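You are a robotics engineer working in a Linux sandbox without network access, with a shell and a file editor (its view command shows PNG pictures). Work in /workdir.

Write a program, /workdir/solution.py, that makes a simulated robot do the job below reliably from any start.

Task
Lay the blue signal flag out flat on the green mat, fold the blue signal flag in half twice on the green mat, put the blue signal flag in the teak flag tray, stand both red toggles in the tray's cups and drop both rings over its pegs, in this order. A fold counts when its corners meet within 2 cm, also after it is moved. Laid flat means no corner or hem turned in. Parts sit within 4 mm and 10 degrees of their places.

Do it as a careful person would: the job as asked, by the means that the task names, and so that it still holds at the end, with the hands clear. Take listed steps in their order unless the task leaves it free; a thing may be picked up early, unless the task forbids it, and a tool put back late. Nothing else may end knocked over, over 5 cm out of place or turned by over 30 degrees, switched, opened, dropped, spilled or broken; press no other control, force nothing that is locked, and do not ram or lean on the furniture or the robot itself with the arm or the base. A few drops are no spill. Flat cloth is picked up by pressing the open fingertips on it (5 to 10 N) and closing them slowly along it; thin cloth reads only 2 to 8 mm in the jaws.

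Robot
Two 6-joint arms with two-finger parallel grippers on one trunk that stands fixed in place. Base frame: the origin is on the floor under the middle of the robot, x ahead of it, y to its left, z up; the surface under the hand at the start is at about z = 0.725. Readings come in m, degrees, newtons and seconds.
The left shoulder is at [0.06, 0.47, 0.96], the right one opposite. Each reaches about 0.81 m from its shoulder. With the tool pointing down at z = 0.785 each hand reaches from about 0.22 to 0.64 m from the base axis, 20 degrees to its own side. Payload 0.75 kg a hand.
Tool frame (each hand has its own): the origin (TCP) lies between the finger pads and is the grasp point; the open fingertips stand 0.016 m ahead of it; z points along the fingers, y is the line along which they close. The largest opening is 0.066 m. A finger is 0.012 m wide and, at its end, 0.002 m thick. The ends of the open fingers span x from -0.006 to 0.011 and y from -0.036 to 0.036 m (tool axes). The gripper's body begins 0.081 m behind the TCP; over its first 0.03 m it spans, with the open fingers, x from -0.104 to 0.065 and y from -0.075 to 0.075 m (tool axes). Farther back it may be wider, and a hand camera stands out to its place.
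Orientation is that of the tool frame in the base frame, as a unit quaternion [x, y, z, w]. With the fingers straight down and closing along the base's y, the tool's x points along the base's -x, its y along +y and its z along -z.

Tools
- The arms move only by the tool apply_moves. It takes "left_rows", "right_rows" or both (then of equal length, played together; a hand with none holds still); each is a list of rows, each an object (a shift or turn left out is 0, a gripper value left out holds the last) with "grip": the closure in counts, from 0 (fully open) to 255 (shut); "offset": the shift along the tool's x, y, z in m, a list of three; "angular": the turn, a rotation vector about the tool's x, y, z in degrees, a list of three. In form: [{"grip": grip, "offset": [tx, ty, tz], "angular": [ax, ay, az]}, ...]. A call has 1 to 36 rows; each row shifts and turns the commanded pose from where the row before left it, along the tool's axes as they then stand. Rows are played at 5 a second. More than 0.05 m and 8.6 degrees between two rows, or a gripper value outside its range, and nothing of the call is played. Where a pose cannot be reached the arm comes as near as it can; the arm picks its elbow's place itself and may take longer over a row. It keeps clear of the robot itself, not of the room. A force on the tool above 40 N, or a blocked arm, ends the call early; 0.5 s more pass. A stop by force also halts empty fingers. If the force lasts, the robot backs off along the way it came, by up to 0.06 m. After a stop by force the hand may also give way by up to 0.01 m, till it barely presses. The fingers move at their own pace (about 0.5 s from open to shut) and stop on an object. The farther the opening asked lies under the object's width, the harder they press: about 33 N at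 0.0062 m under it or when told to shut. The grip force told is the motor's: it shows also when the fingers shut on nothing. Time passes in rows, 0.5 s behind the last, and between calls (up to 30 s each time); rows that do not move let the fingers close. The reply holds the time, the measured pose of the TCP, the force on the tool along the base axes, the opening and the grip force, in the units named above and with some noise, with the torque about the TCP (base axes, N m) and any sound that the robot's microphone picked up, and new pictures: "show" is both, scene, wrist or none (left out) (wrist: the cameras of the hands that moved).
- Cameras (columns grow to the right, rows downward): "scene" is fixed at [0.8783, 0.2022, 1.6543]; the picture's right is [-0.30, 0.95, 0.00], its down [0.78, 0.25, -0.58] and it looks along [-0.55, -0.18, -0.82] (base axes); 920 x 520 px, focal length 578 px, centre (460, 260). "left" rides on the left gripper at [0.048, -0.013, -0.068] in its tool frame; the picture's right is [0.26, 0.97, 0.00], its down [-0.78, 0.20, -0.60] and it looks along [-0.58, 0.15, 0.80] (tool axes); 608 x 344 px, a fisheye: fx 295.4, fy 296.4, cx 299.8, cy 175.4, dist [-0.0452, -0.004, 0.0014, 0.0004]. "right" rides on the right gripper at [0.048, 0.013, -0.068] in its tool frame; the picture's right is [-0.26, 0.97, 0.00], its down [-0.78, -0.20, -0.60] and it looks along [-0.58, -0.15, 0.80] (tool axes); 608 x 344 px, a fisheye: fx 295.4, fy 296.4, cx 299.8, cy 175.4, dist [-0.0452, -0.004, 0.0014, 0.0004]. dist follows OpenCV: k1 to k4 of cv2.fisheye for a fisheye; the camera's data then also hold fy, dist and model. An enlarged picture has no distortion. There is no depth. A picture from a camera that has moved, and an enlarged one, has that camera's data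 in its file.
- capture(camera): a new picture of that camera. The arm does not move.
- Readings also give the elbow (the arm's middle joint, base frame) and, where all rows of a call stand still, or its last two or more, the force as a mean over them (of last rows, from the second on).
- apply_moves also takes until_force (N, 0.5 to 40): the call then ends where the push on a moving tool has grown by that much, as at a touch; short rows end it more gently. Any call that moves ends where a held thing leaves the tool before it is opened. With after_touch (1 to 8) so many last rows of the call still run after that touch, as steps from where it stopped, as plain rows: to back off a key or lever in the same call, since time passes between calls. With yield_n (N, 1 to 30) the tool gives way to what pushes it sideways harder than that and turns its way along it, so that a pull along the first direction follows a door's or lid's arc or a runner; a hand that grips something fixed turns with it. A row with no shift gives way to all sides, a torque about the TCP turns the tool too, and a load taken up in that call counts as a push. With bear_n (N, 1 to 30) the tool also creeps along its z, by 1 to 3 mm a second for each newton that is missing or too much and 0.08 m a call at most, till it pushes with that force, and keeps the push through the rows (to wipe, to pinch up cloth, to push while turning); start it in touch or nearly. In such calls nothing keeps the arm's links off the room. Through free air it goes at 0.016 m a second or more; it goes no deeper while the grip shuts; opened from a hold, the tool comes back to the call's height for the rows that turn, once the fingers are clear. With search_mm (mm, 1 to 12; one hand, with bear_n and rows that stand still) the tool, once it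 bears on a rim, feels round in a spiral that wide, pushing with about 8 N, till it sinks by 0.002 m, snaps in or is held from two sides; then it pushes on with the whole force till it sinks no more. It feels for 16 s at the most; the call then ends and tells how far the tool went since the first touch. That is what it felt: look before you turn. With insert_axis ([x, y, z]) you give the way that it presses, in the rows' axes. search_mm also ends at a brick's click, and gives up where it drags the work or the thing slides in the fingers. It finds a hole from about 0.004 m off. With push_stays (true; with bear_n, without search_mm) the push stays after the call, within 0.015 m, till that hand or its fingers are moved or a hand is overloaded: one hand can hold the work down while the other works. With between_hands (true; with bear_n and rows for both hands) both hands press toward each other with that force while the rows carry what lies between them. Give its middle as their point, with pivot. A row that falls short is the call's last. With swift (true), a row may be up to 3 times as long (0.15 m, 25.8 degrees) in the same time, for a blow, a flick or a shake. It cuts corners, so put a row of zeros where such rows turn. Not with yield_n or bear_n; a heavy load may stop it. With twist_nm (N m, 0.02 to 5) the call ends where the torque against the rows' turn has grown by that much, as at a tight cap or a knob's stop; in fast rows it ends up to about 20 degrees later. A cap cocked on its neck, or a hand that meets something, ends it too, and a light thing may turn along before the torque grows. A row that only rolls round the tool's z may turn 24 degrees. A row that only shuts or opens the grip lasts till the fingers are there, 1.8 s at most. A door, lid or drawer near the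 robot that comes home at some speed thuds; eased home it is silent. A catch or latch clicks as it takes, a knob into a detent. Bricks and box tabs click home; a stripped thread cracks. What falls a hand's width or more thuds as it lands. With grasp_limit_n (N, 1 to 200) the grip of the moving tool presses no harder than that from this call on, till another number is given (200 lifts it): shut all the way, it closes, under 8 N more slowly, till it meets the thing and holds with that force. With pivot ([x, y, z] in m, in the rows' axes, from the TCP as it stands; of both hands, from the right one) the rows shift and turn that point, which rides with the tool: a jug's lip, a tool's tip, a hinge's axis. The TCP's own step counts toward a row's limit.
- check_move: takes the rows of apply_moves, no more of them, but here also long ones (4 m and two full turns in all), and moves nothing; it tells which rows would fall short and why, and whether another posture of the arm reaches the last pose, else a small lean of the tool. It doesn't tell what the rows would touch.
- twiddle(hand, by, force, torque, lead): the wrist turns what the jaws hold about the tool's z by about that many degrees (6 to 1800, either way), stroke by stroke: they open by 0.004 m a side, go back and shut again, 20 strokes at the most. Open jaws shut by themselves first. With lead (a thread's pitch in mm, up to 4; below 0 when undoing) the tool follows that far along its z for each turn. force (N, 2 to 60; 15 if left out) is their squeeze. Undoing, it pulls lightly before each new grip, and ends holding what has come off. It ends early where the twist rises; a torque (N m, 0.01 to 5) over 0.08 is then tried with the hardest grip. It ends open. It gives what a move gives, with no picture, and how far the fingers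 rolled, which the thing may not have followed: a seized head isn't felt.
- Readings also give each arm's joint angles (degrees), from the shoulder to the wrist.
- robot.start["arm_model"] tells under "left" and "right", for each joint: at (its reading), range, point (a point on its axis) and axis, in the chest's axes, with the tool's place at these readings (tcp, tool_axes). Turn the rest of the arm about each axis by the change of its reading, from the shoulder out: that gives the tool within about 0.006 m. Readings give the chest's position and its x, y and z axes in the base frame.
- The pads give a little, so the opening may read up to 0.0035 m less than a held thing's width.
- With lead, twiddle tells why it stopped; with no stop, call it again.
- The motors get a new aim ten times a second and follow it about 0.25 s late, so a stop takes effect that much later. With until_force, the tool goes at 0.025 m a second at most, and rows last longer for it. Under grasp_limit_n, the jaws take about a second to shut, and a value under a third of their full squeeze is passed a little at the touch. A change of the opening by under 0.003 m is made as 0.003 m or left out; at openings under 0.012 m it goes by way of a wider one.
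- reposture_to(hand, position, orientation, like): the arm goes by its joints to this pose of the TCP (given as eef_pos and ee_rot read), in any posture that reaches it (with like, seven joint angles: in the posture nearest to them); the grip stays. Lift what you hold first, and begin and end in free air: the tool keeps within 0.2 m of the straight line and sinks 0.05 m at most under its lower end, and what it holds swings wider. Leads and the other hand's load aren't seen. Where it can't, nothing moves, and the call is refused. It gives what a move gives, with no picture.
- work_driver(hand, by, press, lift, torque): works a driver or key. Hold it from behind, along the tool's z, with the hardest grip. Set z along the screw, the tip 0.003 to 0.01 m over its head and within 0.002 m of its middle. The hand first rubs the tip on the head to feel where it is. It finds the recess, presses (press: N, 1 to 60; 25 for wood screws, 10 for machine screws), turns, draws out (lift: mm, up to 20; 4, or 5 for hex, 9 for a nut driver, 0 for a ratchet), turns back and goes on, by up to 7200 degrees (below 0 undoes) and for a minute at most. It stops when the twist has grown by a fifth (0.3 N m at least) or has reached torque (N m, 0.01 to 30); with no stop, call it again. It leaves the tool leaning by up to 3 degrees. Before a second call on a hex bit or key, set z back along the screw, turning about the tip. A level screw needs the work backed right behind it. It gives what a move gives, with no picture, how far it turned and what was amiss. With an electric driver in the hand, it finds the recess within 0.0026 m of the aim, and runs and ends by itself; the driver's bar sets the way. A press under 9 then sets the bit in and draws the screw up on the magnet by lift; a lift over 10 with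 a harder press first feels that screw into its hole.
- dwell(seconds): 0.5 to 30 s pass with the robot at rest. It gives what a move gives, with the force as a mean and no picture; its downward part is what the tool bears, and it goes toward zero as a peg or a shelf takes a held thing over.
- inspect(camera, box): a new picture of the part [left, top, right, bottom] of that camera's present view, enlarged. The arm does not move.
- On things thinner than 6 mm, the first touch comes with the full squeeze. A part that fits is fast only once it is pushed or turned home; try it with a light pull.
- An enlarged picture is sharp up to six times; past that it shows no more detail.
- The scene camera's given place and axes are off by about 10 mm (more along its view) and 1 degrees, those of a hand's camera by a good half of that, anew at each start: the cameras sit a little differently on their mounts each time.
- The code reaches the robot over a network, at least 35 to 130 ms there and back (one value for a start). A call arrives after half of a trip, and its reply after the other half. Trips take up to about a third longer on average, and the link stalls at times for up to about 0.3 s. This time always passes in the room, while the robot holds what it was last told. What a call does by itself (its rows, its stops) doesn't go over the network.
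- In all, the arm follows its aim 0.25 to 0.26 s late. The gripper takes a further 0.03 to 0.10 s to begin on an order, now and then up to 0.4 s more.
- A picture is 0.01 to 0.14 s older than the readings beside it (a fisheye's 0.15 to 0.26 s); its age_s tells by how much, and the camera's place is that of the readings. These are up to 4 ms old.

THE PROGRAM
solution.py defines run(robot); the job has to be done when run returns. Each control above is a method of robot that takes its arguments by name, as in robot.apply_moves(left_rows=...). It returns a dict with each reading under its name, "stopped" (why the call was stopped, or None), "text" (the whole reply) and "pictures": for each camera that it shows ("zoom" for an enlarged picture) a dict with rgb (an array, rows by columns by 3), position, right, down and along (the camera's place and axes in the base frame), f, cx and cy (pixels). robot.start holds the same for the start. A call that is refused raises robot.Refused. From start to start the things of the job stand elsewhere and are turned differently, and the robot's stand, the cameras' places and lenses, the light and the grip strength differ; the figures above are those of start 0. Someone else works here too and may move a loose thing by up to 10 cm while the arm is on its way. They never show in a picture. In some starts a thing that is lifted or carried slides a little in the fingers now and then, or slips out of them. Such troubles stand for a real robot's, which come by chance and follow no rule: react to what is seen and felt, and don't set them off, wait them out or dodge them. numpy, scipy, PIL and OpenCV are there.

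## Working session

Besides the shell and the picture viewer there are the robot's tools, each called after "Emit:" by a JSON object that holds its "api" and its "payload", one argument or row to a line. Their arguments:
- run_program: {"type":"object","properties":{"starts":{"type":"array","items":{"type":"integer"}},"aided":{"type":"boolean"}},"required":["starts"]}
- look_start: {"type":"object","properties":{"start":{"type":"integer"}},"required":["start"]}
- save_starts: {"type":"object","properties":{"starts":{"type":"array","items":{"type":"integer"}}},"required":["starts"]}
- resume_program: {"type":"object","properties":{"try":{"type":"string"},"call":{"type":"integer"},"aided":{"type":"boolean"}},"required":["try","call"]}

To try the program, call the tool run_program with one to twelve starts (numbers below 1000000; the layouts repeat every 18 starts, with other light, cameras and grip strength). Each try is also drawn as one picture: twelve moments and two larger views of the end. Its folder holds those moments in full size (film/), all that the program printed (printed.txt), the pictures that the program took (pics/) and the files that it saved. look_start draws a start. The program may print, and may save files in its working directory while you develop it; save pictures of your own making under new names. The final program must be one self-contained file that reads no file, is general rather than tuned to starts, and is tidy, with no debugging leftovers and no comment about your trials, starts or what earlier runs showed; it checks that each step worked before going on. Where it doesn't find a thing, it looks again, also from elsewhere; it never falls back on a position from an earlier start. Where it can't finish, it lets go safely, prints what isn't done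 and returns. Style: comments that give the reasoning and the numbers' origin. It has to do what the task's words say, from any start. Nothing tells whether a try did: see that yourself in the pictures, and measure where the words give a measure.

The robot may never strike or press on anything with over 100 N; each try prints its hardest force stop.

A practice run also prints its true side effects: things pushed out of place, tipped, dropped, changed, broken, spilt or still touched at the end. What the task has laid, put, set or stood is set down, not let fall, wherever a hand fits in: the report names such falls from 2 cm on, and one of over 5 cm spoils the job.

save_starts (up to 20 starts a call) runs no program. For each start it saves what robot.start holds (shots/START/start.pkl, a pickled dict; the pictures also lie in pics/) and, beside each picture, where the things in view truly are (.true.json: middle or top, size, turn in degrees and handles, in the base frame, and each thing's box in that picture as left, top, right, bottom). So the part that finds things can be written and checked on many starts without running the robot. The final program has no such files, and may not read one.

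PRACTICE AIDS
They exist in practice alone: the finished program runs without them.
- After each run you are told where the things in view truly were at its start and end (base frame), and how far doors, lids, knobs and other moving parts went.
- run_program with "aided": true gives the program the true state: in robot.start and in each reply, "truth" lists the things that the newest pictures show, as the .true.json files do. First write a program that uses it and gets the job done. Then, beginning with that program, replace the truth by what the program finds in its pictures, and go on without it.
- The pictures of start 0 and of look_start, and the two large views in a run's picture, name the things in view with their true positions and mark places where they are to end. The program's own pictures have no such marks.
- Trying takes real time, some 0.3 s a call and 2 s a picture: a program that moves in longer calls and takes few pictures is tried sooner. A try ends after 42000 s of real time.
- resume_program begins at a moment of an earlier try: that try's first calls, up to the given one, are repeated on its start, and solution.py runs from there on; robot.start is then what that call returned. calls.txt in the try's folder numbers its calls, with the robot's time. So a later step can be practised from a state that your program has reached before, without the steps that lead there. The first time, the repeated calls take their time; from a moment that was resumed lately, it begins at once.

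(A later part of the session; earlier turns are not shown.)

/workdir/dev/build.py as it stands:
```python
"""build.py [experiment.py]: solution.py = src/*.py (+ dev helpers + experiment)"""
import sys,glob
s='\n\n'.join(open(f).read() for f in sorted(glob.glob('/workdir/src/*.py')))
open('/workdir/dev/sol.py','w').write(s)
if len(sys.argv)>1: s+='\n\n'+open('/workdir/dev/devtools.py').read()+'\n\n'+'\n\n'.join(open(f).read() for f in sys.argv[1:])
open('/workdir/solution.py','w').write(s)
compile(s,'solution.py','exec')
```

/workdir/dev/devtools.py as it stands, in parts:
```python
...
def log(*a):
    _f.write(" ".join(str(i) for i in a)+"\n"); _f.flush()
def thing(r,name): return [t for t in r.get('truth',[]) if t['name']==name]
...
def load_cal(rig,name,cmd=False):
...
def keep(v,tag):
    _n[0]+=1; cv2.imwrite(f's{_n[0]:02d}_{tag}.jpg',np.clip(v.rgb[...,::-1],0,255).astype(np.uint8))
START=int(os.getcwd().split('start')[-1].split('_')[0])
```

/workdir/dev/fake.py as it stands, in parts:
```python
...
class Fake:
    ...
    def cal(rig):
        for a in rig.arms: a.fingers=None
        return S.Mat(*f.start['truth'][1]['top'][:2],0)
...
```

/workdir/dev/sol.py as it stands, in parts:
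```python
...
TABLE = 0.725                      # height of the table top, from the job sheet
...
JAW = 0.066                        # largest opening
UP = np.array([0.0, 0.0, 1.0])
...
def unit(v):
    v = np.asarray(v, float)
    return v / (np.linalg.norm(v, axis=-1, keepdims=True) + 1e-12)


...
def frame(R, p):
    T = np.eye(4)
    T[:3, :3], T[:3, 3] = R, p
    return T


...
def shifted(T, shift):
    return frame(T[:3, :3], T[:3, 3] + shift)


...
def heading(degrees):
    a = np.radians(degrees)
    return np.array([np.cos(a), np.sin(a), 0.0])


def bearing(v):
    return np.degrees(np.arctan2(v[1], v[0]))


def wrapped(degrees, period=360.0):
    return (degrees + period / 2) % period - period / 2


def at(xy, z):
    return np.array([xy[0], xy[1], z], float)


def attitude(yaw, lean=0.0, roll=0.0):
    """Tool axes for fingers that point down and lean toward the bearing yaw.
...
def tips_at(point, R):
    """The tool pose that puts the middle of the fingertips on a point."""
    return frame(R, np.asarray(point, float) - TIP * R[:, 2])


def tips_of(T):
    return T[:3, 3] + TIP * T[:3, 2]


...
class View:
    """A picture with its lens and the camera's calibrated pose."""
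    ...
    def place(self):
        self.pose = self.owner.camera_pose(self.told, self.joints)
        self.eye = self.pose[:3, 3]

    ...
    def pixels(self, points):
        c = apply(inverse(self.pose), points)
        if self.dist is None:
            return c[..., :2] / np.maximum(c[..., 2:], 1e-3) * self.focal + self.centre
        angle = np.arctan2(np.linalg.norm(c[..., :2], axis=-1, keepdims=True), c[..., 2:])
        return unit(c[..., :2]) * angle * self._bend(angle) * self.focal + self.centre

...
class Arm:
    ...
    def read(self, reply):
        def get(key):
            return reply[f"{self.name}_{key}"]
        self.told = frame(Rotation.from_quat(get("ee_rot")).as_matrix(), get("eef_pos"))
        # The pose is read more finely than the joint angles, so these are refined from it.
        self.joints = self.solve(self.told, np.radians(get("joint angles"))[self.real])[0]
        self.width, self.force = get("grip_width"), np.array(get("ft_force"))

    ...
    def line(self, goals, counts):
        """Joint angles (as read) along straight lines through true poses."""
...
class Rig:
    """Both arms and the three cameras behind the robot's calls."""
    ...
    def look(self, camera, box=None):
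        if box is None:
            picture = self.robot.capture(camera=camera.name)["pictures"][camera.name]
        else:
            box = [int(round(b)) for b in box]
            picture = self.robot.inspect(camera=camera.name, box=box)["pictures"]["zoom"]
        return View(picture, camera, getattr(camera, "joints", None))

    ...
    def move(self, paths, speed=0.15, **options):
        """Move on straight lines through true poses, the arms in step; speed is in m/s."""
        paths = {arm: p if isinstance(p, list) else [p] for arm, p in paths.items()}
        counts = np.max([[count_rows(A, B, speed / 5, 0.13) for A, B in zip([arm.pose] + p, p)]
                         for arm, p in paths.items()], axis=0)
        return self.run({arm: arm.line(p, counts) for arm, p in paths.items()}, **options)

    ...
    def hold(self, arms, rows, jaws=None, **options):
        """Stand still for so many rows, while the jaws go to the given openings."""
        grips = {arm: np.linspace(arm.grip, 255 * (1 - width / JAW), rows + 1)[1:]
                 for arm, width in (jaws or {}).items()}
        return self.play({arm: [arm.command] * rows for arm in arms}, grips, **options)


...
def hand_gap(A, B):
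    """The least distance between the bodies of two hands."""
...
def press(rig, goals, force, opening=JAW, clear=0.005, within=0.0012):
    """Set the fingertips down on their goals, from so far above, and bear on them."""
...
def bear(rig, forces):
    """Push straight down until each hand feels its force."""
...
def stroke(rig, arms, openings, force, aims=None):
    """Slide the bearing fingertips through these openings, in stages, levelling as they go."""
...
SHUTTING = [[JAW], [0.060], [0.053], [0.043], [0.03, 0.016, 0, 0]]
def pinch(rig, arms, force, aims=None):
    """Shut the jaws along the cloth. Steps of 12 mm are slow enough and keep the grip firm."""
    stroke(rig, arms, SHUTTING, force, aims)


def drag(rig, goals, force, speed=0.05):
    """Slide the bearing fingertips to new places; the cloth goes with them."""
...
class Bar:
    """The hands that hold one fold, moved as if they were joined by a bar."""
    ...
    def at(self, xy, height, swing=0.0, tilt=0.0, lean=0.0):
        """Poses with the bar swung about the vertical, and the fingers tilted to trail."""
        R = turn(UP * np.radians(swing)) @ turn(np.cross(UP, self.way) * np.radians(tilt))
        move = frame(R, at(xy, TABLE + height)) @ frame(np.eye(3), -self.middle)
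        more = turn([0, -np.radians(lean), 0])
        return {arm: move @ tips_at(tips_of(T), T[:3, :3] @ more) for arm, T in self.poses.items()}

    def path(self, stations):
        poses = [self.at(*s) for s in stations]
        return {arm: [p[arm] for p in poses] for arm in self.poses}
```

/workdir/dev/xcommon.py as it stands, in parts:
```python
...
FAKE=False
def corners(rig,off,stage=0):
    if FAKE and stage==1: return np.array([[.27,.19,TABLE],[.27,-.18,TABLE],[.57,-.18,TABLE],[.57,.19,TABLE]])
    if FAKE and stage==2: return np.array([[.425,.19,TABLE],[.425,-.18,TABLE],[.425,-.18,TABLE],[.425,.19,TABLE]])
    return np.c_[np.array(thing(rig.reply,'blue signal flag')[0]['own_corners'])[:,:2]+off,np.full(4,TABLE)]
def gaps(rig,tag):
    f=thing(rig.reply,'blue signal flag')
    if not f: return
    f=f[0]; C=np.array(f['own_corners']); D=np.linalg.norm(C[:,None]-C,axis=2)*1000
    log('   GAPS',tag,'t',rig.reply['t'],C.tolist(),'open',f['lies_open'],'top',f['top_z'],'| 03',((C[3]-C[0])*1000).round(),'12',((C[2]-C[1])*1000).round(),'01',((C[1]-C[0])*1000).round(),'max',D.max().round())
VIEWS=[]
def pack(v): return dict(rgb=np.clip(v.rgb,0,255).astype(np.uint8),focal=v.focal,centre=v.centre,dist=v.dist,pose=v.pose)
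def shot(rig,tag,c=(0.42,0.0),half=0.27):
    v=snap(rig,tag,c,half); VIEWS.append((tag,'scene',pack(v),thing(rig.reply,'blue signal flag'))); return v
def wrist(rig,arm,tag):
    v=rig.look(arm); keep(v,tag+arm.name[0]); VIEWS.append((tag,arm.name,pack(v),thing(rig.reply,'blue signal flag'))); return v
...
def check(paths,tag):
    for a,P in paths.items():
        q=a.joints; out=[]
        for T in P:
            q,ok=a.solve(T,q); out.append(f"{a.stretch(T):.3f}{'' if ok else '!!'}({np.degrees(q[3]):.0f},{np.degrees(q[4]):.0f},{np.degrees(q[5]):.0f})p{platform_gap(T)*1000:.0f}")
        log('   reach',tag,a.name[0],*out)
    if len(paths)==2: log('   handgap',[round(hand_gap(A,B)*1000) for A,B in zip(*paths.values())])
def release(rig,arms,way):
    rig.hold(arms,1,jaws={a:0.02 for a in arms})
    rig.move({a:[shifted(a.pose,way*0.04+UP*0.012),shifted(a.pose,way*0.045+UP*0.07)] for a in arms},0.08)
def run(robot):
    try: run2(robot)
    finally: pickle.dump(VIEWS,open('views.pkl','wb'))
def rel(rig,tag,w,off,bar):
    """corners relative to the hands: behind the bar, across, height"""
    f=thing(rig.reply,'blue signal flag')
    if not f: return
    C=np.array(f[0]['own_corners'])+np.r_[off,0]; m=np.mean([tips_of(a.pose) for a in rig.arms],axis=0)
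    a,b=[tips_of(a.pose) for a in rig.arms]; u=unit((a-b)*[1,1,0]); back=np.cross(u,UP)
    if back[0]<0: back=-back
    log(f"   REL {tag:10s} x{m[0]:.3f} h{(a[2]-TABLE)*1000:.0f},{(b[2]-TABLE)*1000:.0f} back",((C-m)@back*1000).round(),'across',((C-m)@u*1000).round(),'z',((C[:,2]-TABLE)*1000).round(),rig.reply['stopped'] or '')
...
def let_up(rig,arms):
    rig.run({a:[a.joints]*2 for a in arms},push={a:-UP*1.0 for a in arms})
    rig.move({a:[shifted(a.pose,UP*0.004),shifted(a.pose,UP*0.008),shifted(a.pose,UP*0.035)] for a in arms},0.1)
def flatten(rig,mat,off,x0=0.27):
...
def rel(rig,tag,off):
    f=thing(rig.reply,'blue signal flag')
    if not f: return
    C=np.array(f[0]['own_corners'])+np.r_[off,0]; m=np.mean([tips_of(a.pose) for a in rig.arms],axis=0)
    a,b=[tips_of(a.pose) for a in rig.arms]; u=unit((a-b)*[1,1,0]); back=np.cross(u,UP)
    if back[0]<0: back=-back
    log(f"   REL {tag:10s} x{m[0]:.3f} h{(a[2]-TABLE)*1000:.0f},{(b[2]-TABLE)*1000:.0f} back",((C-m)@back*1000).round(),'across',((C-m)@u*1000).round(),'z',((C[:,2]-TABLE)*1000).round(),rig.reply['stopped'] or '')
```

View /workdir/dev/m.png

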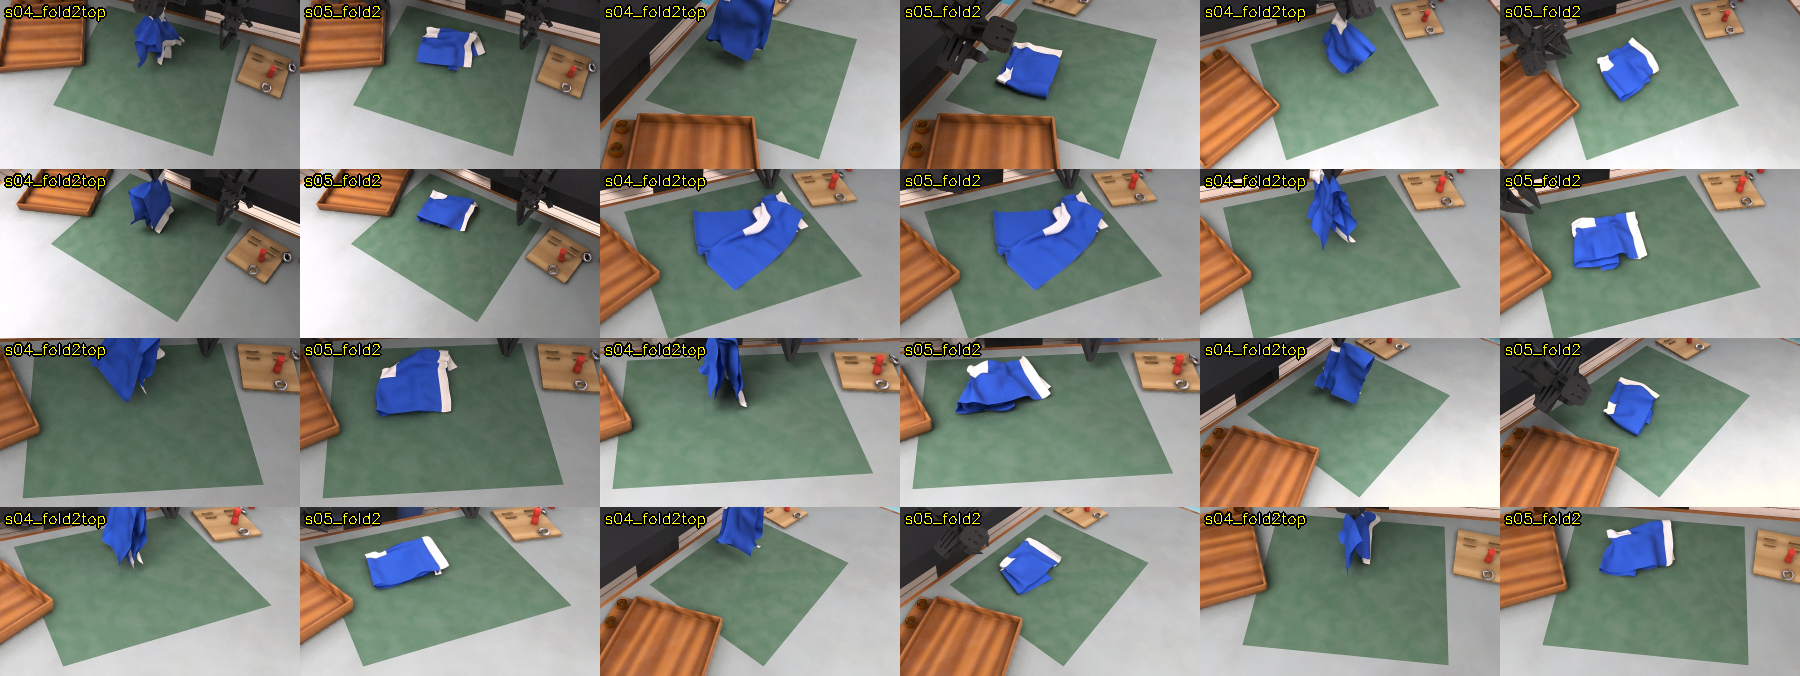

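```bash
cd /workdir; cat >> dev/xcommon.py <<'E'
def rel1(rig,tag,off,arm,way):
    f=thing(rig.reply,'blue signal flag')
    if not f: return
    f=f[0]; C=np.array(f['own_corners'])+np.r_[off,0]; m=tips_of(arm.pose); D=np.linalg.norm(C[:,None]-C,axis=2)*1000; ac=np.cross(UP,way); ac=ac if ac[0]>0 else -ac
    log(f"   REL {tag:9s} h{(m[2]-TABLE)*1000:.0f} back",((C-m)@-way*1000).round(),'across',((C-m)@ac*1000).round(),'z',((C[:,2]-TABLE)*1000).round(),'MAX',D.max().round(),'open',f['lies_open'],'top',f['top_z'],'w',arm.width,(rig.reply['stopped'] or '')[:50])
def close_up(rig,tag,p,r):
    c=rig.scene_view.pixels(np.array(p)); h=r/np.linalg.norm(p-rig.scene_view.eye)*rig.scene_view.focal[0]
    v=rig.look(rig.scene,np.clip([c[0]-h*1.3,c[1]-h,c[0]+h*1.3,c[1]+h],0,[919,519,919,519])); keep(v,tag); VIEWS.append((tag,'scene',pack(v),thing(rig.reply,'blue signal flag')))
def swift(rig,P): return rig.run({a:a.line(p,[1]*len(p)) for a,p in P.items()},swift=True,free=False)
def fold1(rig,mat,off,lip='sweep',bias=-0.001,inset=0.016,ex=0.335,w0=JAW):
    L,R=rig.arms; my=mat.place[1]
    C=corners(rig,off,1); mL=(C[0]+C[3])/2; mR=(C[1]+C[2])/2; u=unit(mL-mR); way=np.cross(UP,u)
    G={L:tips_at(mL-inset*u-bias*way,attitude(bearing(-u),0)),R:tips_at(mR+inset*u-bias*way,attitude(bearing(u),0))}
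    press(rig,G,10); pinch(rig,[L,R],10); C=corners(rig,off,1)
    for a,e in ((L,(0,3)),(R,(1,2))): log('   PINCH 1',a.name[0],'w',a.width,'d',[round(abs((C[i]-tips_of(a.pose))@way)*1000) for i in e])
    G={L:shifted(G[L],u*0.0015),R:shifted(G[R],-u*0.0015)}
    bar=Bar(G,way); sw=wrapped(180-bearing(way)); l=0.117; w=np.array([-1,0]); D=0.235; e=np.array([ex,my])
    rig.move(bar.path([(bar.middle,0.04),(bar.middle,l+0.03)]),0.1)
    t,te,he=(25,42,0.03) if lip=='high' else (25,15,0.014)
    def S(s,h): return (e-w*(D-s),h,sw,t+(te-t)*s/D)
    P=bar.path([S(0,l+0.03)]); check(P,'start'); rig.move(P,0.12,rest=3); rel(rig,'hang',off)
    P=bar.path([S(*x) for x in [(0.09,l-0.005),(0.175,0.06),(0.21,0.04),(0.228,max(he,0.025)),(D,he)]]); check(P,'fling'); swift(rig,P); rel(rig,'L1',off)
    if lip=='sweep':
        rig.move(bar.path([(e,0.02,sw,0)]),0.05,jaws={L:0.045,R:0.045},rest=1)
        rig.move(bar.path([(e+w*0.028,0.022,sw,0),(e+w*0.040,0.012,sw,0),(e+w*0.043,0.001,sw,0)]),0.05,free=False)
        rig.run({a:[a.joints]*2 for a in rig.arms},push={a:-UP*4 for a in rig.arms}); gaps(rig,'pat')
        let_up(rig,rig.arms)
    else: release(rig,[L,R],at(w,0)*0.5)
    gaps(rig,'FOLD1')
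E
cat > dev/x11.py <<'E'
def run2(robot):
    rig=Rig(robot); L,R=rig.arms
    mat=load_cal(rig,f'/workdir/runs/010_start{START}/cal.pkl'); rig.scene_view=View(robot.start['pictures']['scene'],rig.scene)
    off=mat.place[:2]-thing(robot.start,'green mat')[0]['top'][:2]; my=mat.place[1]
    lip,ins,lean,F,first=[('sweep',15,20,10,'f'),('sweep',15,30,10,'c'),('sweep',15,-20,10,'f'),('sweep',30,20,10,'f'),('sweep',30,-20,16,'c'),('sweep',55,20,10,'c'),
       ('sweep',15,20,18,'f'),('high',15,-20,10,'c'),('high',30,30,6,'f'),('none',10,30,16,'c'),('high',45,-20,10,'f'),('sweep',45,30,16,'f')][V%12]
    log('mode',lip,ins,lean,F,first)
    flatten(rig,mat,off); fold1(rig,mat,off,lip)
    rig.move({L:frame(attitude(-90,20),[0.38,my+0.3,0.88]),R:shifted(R.pose,[0.04,-0.1,0.1])},0.22,jaws={L:0.04,R:JAW}); shot(rig,'fold1')
    C=corners(rig,off,2)
    if FAKE: C[:,0]=0.452
    mL=(C[0]+C[3])/2; mR=(C[1]+C[2])/2; u=unit(mL-mR); a0=np.cross(u,UP); hem=(mL+mR)/2
    hem=hem+a0*max(0,0)
    p=hem-a0*ins/1000; T=tips_at(p,attitude(bearing(a0)+(180 if lean<0 else 0),lean)); G={R:T}
    if lean<0: rig.move({R:shifted(tips_at(p,attitude(135,0)),[0,-0.08,0.1])},0.22)
    P={R:[shifted(T,UP*0.06),T]}; check(P,'pinch2'); rig.move({R:P[R][0]},0.22)
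    press(rig,G,F,clear=0.008); rel1(rig,'pressed',off,R,-u)
    stroke(rig,[R],SHUTTING[:4],F); close_up(rig,'half',p,0.06)
    stroke(rig,[R],SHUTTING[4:],F); rel1(rig,'shut',off,R,-u); close_up(rig,'shut',p,0.06); wrist(rig,R,'shut2')
    l=0.157; D=0.24; Y=np.array([0,1.,0]); sw=wrapped(-90-bearing(-u))
    bar=Bar(G,-u); rig.move(bar.path([(p,0.04)]),0.08); close_up(rig,'up',p+UP*0.03,0.08)
    rig.move(bar.path([(p,l+0.06)]),0.12,rest=1); rel1(rig,'hang',off,R,-u); wrist(rig,R,'hang'); close_up(rig,'hang',p+UP*0.1,0.15)
    t=thing(robot.start,'teak flag tray inside'); t=t[0]['top'][:2] if t else (0.408,-0.359); tc=at(np.array(t)+off,0.731); ty=24; A=heading(ty); Lf=heading(ty+90)
    X=0.44-ins/1000; ye=my-0.10
    def fling(k):
        h0=l+0.035+(0.02 if ins<35 else 0)
        def S(s,h): return ((X,ye+D-s),h,sw,25*(1-s/D))
        P=bar.path([((X,my),h0+0.01,sw,10),S(0,h0)]); check(P,'start'); rig.move(P,0.15,rest=3); rel1(rig,'hang',off,R,-Y)
        st=[[(0.10,l-0.005),(0.19,0.06),(0.22,0.03),(D,0.016)],[(0.10,l+0.005),(D-0.012,0.07),(D-0.005,0.03),(D,0.016)]][k]
        P=bar.path([S(*x) for x in st]); check(P,'fling'); swift(rig,P); rig.hold([R],1); rel1(rig,f'FLING{k}',off,R,-Y)
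    def comb():
        rim=tc+0.122*Lf+A*(0.06-ins/1000); 
        P=bar.path([(rim-0.07*Lf,l+0.07,sw+ty,0),(rim-0.07*Lf,l+0.05,sw+ty,-10),(rim+0.0*Lf,0.15,sw+ty,-20),(rim+0.07*heading(100),0.08,sw+10,-25),((rim[0],rim[1]+0.15),0.04,sw,-20),((rim[0],rim[1]+0.23),0.016,sw,0)])
        check(P,'comb'); rig.move({R:P[R][0]},0.2); rig.move({R:P[R][1:4]},0.1); close_up(rig,'comb',rim+UP*0.03,0.15); rig.move({R:P[R][4:]},0.1); rel1(rig,'COMB',off,R,Y)
        rig.move(bar.path([((rim[0],rim[1]+0.15),l+0.04,sw,0)]),0.15)
    def smoothe():
        q=tips_of(R.pose); C=corners(rig,off,2).mean(0); C[0]-=0.022
        if FAKE: C=q+[0,0.15,0]
        s=at((X-0.022+ins/1000-0.008,q[1]+0.075),TABLE); T=tips_at(s,attitude(-90,30)); log('gap',hand_gap(T,R.pose)); check({L:[T]},'sq')
        rig.move({L:shifted(T,[0,0.05,0.07])},0.2,jaws={L:0.03}); rig.move({L:[shifted(T,UP*0.02),shifted(T,UP*0.004)]},0.08,free=False); bear(rig,{L:3})
        drag(rig,{L:tips_at(at((s[0],q[1]+0.19),TABLE),T[:3,:3])},3,0.06); rig.move({L:[shifted(L.pose,UP*0.03),frame(attitude(-90,20),[0.38,my+0.3,0.88])]},0.2); rel1(rig,'SMOOTH',off,R,-Y)
    if first=='c': comb()
    fling(V%2); close_up(rig,'laid',at((X-0.04,ye+0.08),TABLE),0.14); smoothe(); close_up(rig,'smooth',at((X-0.04,ye+0.08),TABLE),0.14)
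    rig.move(bar.path([((X,ye+0.08),l+0.04,sw,0)]),0.15)
    if first=='f': comb()
    fling(1-V%2)
    held=R.pose; rig.hold([R],2,jaws={R:0.03}); rig.move({R:shifted(held,UP*0.06)},0.1); rel1(rig,'FREE',off,R,-Y); close_up(rig,'free',at((X-0.04,ye+0.08),TABLE),0.14)
    rig.move({R:shifted(held,-UP*0.008)},0.08,jaws={R:0.04},free=False); rig.hold([R],3,jaws={R:0}); rig.hold([R],1); rel1(rig,'again',off,R,-Y)
    rim=tc+0.122*Lf+A*(0.065-ins/1000); end=rim-0.205*Lf
    P=bar.path([((X,ye),0.03,sw,10),(rim+0.03*Lf,0.065,sw+ty-10,20),(rim-0.08*Lf,0.06,sw+ty,20),(end,0.035,sw+ty,0),(end,0.018,sw+ty,0)]); check(P,'carry'); rig.move(P,0.08); rel1(rig,'in',off,R,-Lf)
    rig.hold([R],2,jaws={R:0.025}); rig.move({R:shifted(R.pose,UP*0.08)},0.08); rel1(rig,'TRAY',off,R,-Lf)
E
python3 dev/build.py dev/xcommon.py dev/x11.py; for s in 0 36; do python3 dev/fake.py $s 2>&1 | tail -5; grep -E "reach|gap " /tmp/fake_start$s/log.txt | cut -c1-220; done
```

```text
t 86.60000000000065
   reach start l 0.523(-18,52,-46)p263
   reach start r 0.529(-18,53,-45)p263
   handgap [121]
   reach fling l 0.458(-20,44,-37)p187 0.401(-23,35,-25)p108 0.380(-24,32,-20)p75 0.371(-25,30,-16)p58 0.367(-26,28,-14)p52
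   reach fling r 0.465(-20,45,-36)p187 0.408(-22,36,-25)p108 0.388(-23,33,-19)p75 0.379(-25,31,-16)p58 0.375(-26,29,-14)p52
   handgap [121, 121, 121, 121, 121]
   reach pinch2 r 0.564(-19,62,65)p160 0.565(-20,56,67)p146
   reach start r 0.560(-12,68,61)p162 0.625!!(-6,68,66)p155
   reach fling r 0.559(-11,57,65)p148 0.501(-19,44,67)p148 0.485(-23,41,69)p135 0.475(-25,39,70)p134
gap 0.0
   reach sq l 0.520(35,36,-68)p154
   reach comb r 0.387(-1,49,2)p173 0.379(-17,47,16)p154 0.382(-35,49,43)p110 0.451(-36,61,64)p102 0.531(-29,70,69)p123 0.541(-22,53,72)p122
   reach start r 0.560(-12,68,61)p162 0.625!!(-6,68,66)p155
   reach fling r 0.562(-11,58,64)p148 0.482(-21,46,66)p148 0.477(-24,41,69)p136 0.475(-25,39,70)p134
   reach carry r 0.448(-19,27,67)p134 0.334(47,15,-20)p119 0.346(51,29,-51)p170 0.361(21,19,-39)p195 0.361(25,16,-43)p195
unreachable right [ 0.3898 -0.1993  0.802 ]
t 87.70000000000066
   reach start l 0.523(-18,52,-46)p263
   reach start r 0.529(-18,53,-45)p263
   handgap [121]
   reach fling l 0.458(-20,44,-37)p187 0.401(-23,35,-25)p108 0.380(-24,32,-20)p75 0.371(-25,30,-16)p58 0.367(-26,28,-14)p52
   reach fling r 0.465(-20,45,-36)p187 0.408(-22,36,-25)p108 0.388(-23,33,-19)p75 0.379(-25,31,-16)p58 0.375(-26,29,-14)p52
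   handgap [121, 121, 121, 121, 121]
   reach pinch2 r 0.564(-19,62,-115)p101 0.565(-20,56,-112)p101
   reach start r 0.560(-12,68,-119)p172 0.625!!(-6,68,-114)p151
   reach fling r 0.559(-11,57,-115)p104 0.501(-19,44,-113)p89 0.485(-23,41,-111)p89 0.475(-25,39,-110)p89
gap 0.0
   reach sq l 0.520(35,36,-68)p154
   reach comb r 0.387!!(-1,49,-175)p183 0.379(-17,47,-164)p157 0.382(-35,49,-137)p93 0.451(-36,61,-116)p48 0.531(-29,70,-111)p63 0.541(-22,53,-107)p63
   reach start r 0.560(-12,68,-119)p172 0.625!!(-6,68,-114)p151
   reach fling r 0.562(-11,58,-116)p109 0.482(-21,45,-113)p89 0.477(-24,41,-111)p89 0.475(-25,39,-110)p89
   reach carry r 0.448(-20,27,-113)p89 0.334!!(47,15,-175)p65 0.346!!(51,29,-175)p119 0.361!!(21,19,-175)p154 0.361!!(25,16,-175)p154
```

```bash
cd /workdir; python3 - <<'E'
s=open('dev/x11.py').read()
s=s.replace("X=0.44-ins/1000; ye=my-0.10","X=0.42-ins/1000; ye=my-0.125; ty0=ty; ty=ty if lean>0 else 5; tl=1 if lean>0 else 0")
s=s.replace("h0=l+0.035+(0.02 if ins<35 else 0)","h0=l+0.03+(0.015 if ins<35 else 0)")
s=s.replace("def S(s,h): return ((X,ye+D-s),h,sw,25*(1-s/D))","def S(s,h): return ((X,ye+D-s),h,sw,28-16*s/D)")
s=s.replace("s=at((X-0.022+ins/1000-0.008,q[1]+0.075),TABLE); T=tips_at(s,attitude(-90,30)); log('gap',hand_gap(T,R.pose))","""for dy in np.arange(0.06,0.13,0.005):
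            s=at((X-0.03+ins/1000,q[1]+dy),TABLE); T=tips_at(s,attitude(-90,30))
            if min(hand_gap(shifted(T,UP*z),R.pose) for z in (0,0.02))>0.01: break
        log('gap ',dy,hand_gap(T,R.pose))""")
s=s.replace("sw+ty-10,20),(rim-0.08*Lf,0.06,sw+ty,20)","sw+ty-10,10*tl),(rim-0.08*Lf,0.06,sw+ty,0)")
open('dev/x11.py','w').write(s)
E
python3 dev/build.py dev/xcommon.py dev/x11.py; for s in 0 18 36 180; do python3 dev/fake.py $s 2>&1 | tail -3; grep -E "reach (start r|comb|carry|sq)|gap  " /tmp/fake_start$s/log.txt | cut -c1-220; done
```

```text
t 85.60000000000063
   reach start r 0.529(-18,53,-45)p263
   reach start r 0.546(-13,65,64)p152 0.583(-6,55,68)p137
gap  0.10000000000000003 0.01034946686216897
   reach sq l 0.507(37,33,-69)p134
   reach comb r 0.387(-1,49,2)p173 0.379(-17,47,16)p154 0.382(-35,49,43)p110 0.451(-36,61,64)p102 0.531(-29,70,69)p123 0.541(-22,53,72)p122
   reach start r 0.546(-13,65,64)p152 0.583(-6,55,68)p137
   reach carry r 0.416(-23,23,70)p128 0.348(1,17,26)p115 0.340(-0,18,1)p158 0.361(21,19,-39)p195 0.361(25,16,-43)p195
t 85.60000000000063
   reach start r 0.529(-18,53,-45)p263
   reach comb r 0.350(-2,35,4)p157 0.341(-23,34,22)p143 0.346(-50,39,57)p101 0.423(-49,55,76)p91 0.511(-40,64,79)p98 0.526(-37,48,87)p98
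   reach start r 0.527(-26,57,75)p136 0.571(-22,49,82)p125
gap  0.10000000000000003 0.011257590217853617
   reach sq l 0.507(37,33,-69)p134
   reach start r 0.527(-26,57,75)p136 0.571(-22,49,82)p125
   reach carry r 0.397(-59,21,109)p104 0.317(-69,6,98)p102 0.305(-7,2,7)p134 0.329(81,11,-100)p162 0.330(96,11,-115)p162
t 85.90000000000063
   reach start r 0.529(-18,53,-45)p263
   reach start r 0.546(-13,65,-116)p162 0.583(-6,55,-112)p138
gap  0.10000000000000003 0.010349644105645083
   reach sq l 0.507(37,33,-69)p134
   reach comb r 0.392(-11,52,-150)p183 0.396(-23,55,-140)p157 0.413(-33,60,-122)p93 0.451(-36,61,-116)p48 0.531(-29,70,-111)p63 0.541(-22,53,-107)p63
   reach start r 0.546(-13,65,-116)p162 0.583(-6,55,-112)p138
   reach carry r 0.416(-23,23,-109)p69 0.380(-29,34,-105)p59 0.345(-22,21,-138)p99 0.357(-4,16,-174)p150 0.358(-4,13,-173)p150
t 83.40000000000057
   reach start r 0.529(-18,53,-45)p263
   reach start r 0.527(-15,60,-112)p147 0.566(-9,49,-107)p123
gap  0.10000000000000003 0.010604024960270431
   reach sq l 0.507(37,33,-69)p134
   reach comb r 0.367(-11,51,-149)p183 0.370(-23,54,-139)p157 0.387(-33,59,-119)p93 0.427(-37,60,-112)p31 0.508(-30,67,-107)p36 0.517(-24,49,-103)p36
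   reach start r 0.527(-15,60,-112)p147 0.566(-9,49,-107)p123
   reach carry r 0.397(-28,22,-101)p39 0.353(-32,32,-100)p37 0.316(-25,19,-133)p71 0.329!!(-2,12,-175)p122 0.329!!(-3,10,-175)p122
```

```bash
cd /workdir; python3 - <<'E'
s=open('dev/x11.py').read()
s=s.replace("(rim+0.03*Lf,0.065,sw+ty-10,10*tl),(rim-0.08*Lf,0.06,sw+ty,0),(end,0.035,sw+ty,0),(end,0.018,sw+ty,0)","(rim+0.03*Lf,0.065,sw+ty-10,10*tl,dl),(rim-0.08*Lf,0.06,sw+ty,0,dl),(end,0.035,sw+ty,0,dl),(end,0.018,sw+ty,0,dl)")
s=s.replace("end=rim-0.205*Lf","end=rim-0.205*Lf; dl=(-12 if lean==30 else 8 if lean<0 else 0)").replace("else 5; tl","else 0; tl")
open('dev/x11.py','w').write(s)
E
python3 dev/build.py dev/xcommon.py dev/x11.py; for s in 18 180; do python3 dev/fake.py $s 2>&1 | tail -3; grep -E "reach (carry)" /tmp/fake_start$s/log.txt | cut -c1-220; done
```

```text
t 85.60000000000063
   reach carry r 0.397(-59,21,109)p104 0.354(4,20,23)p118 0.348(-0,21,1)p160 0.368(17,21,-34)p202 0.368(19,19,-36)p202
t 83.40000000000057
   reach carry r 0.397(-28,22,-101)p39 0.374(-16,38,-112)p51 0.345(-11,30,-143)p90 0.358(-3,25,-170)p140 0.358(-4,23,-170)p140
```

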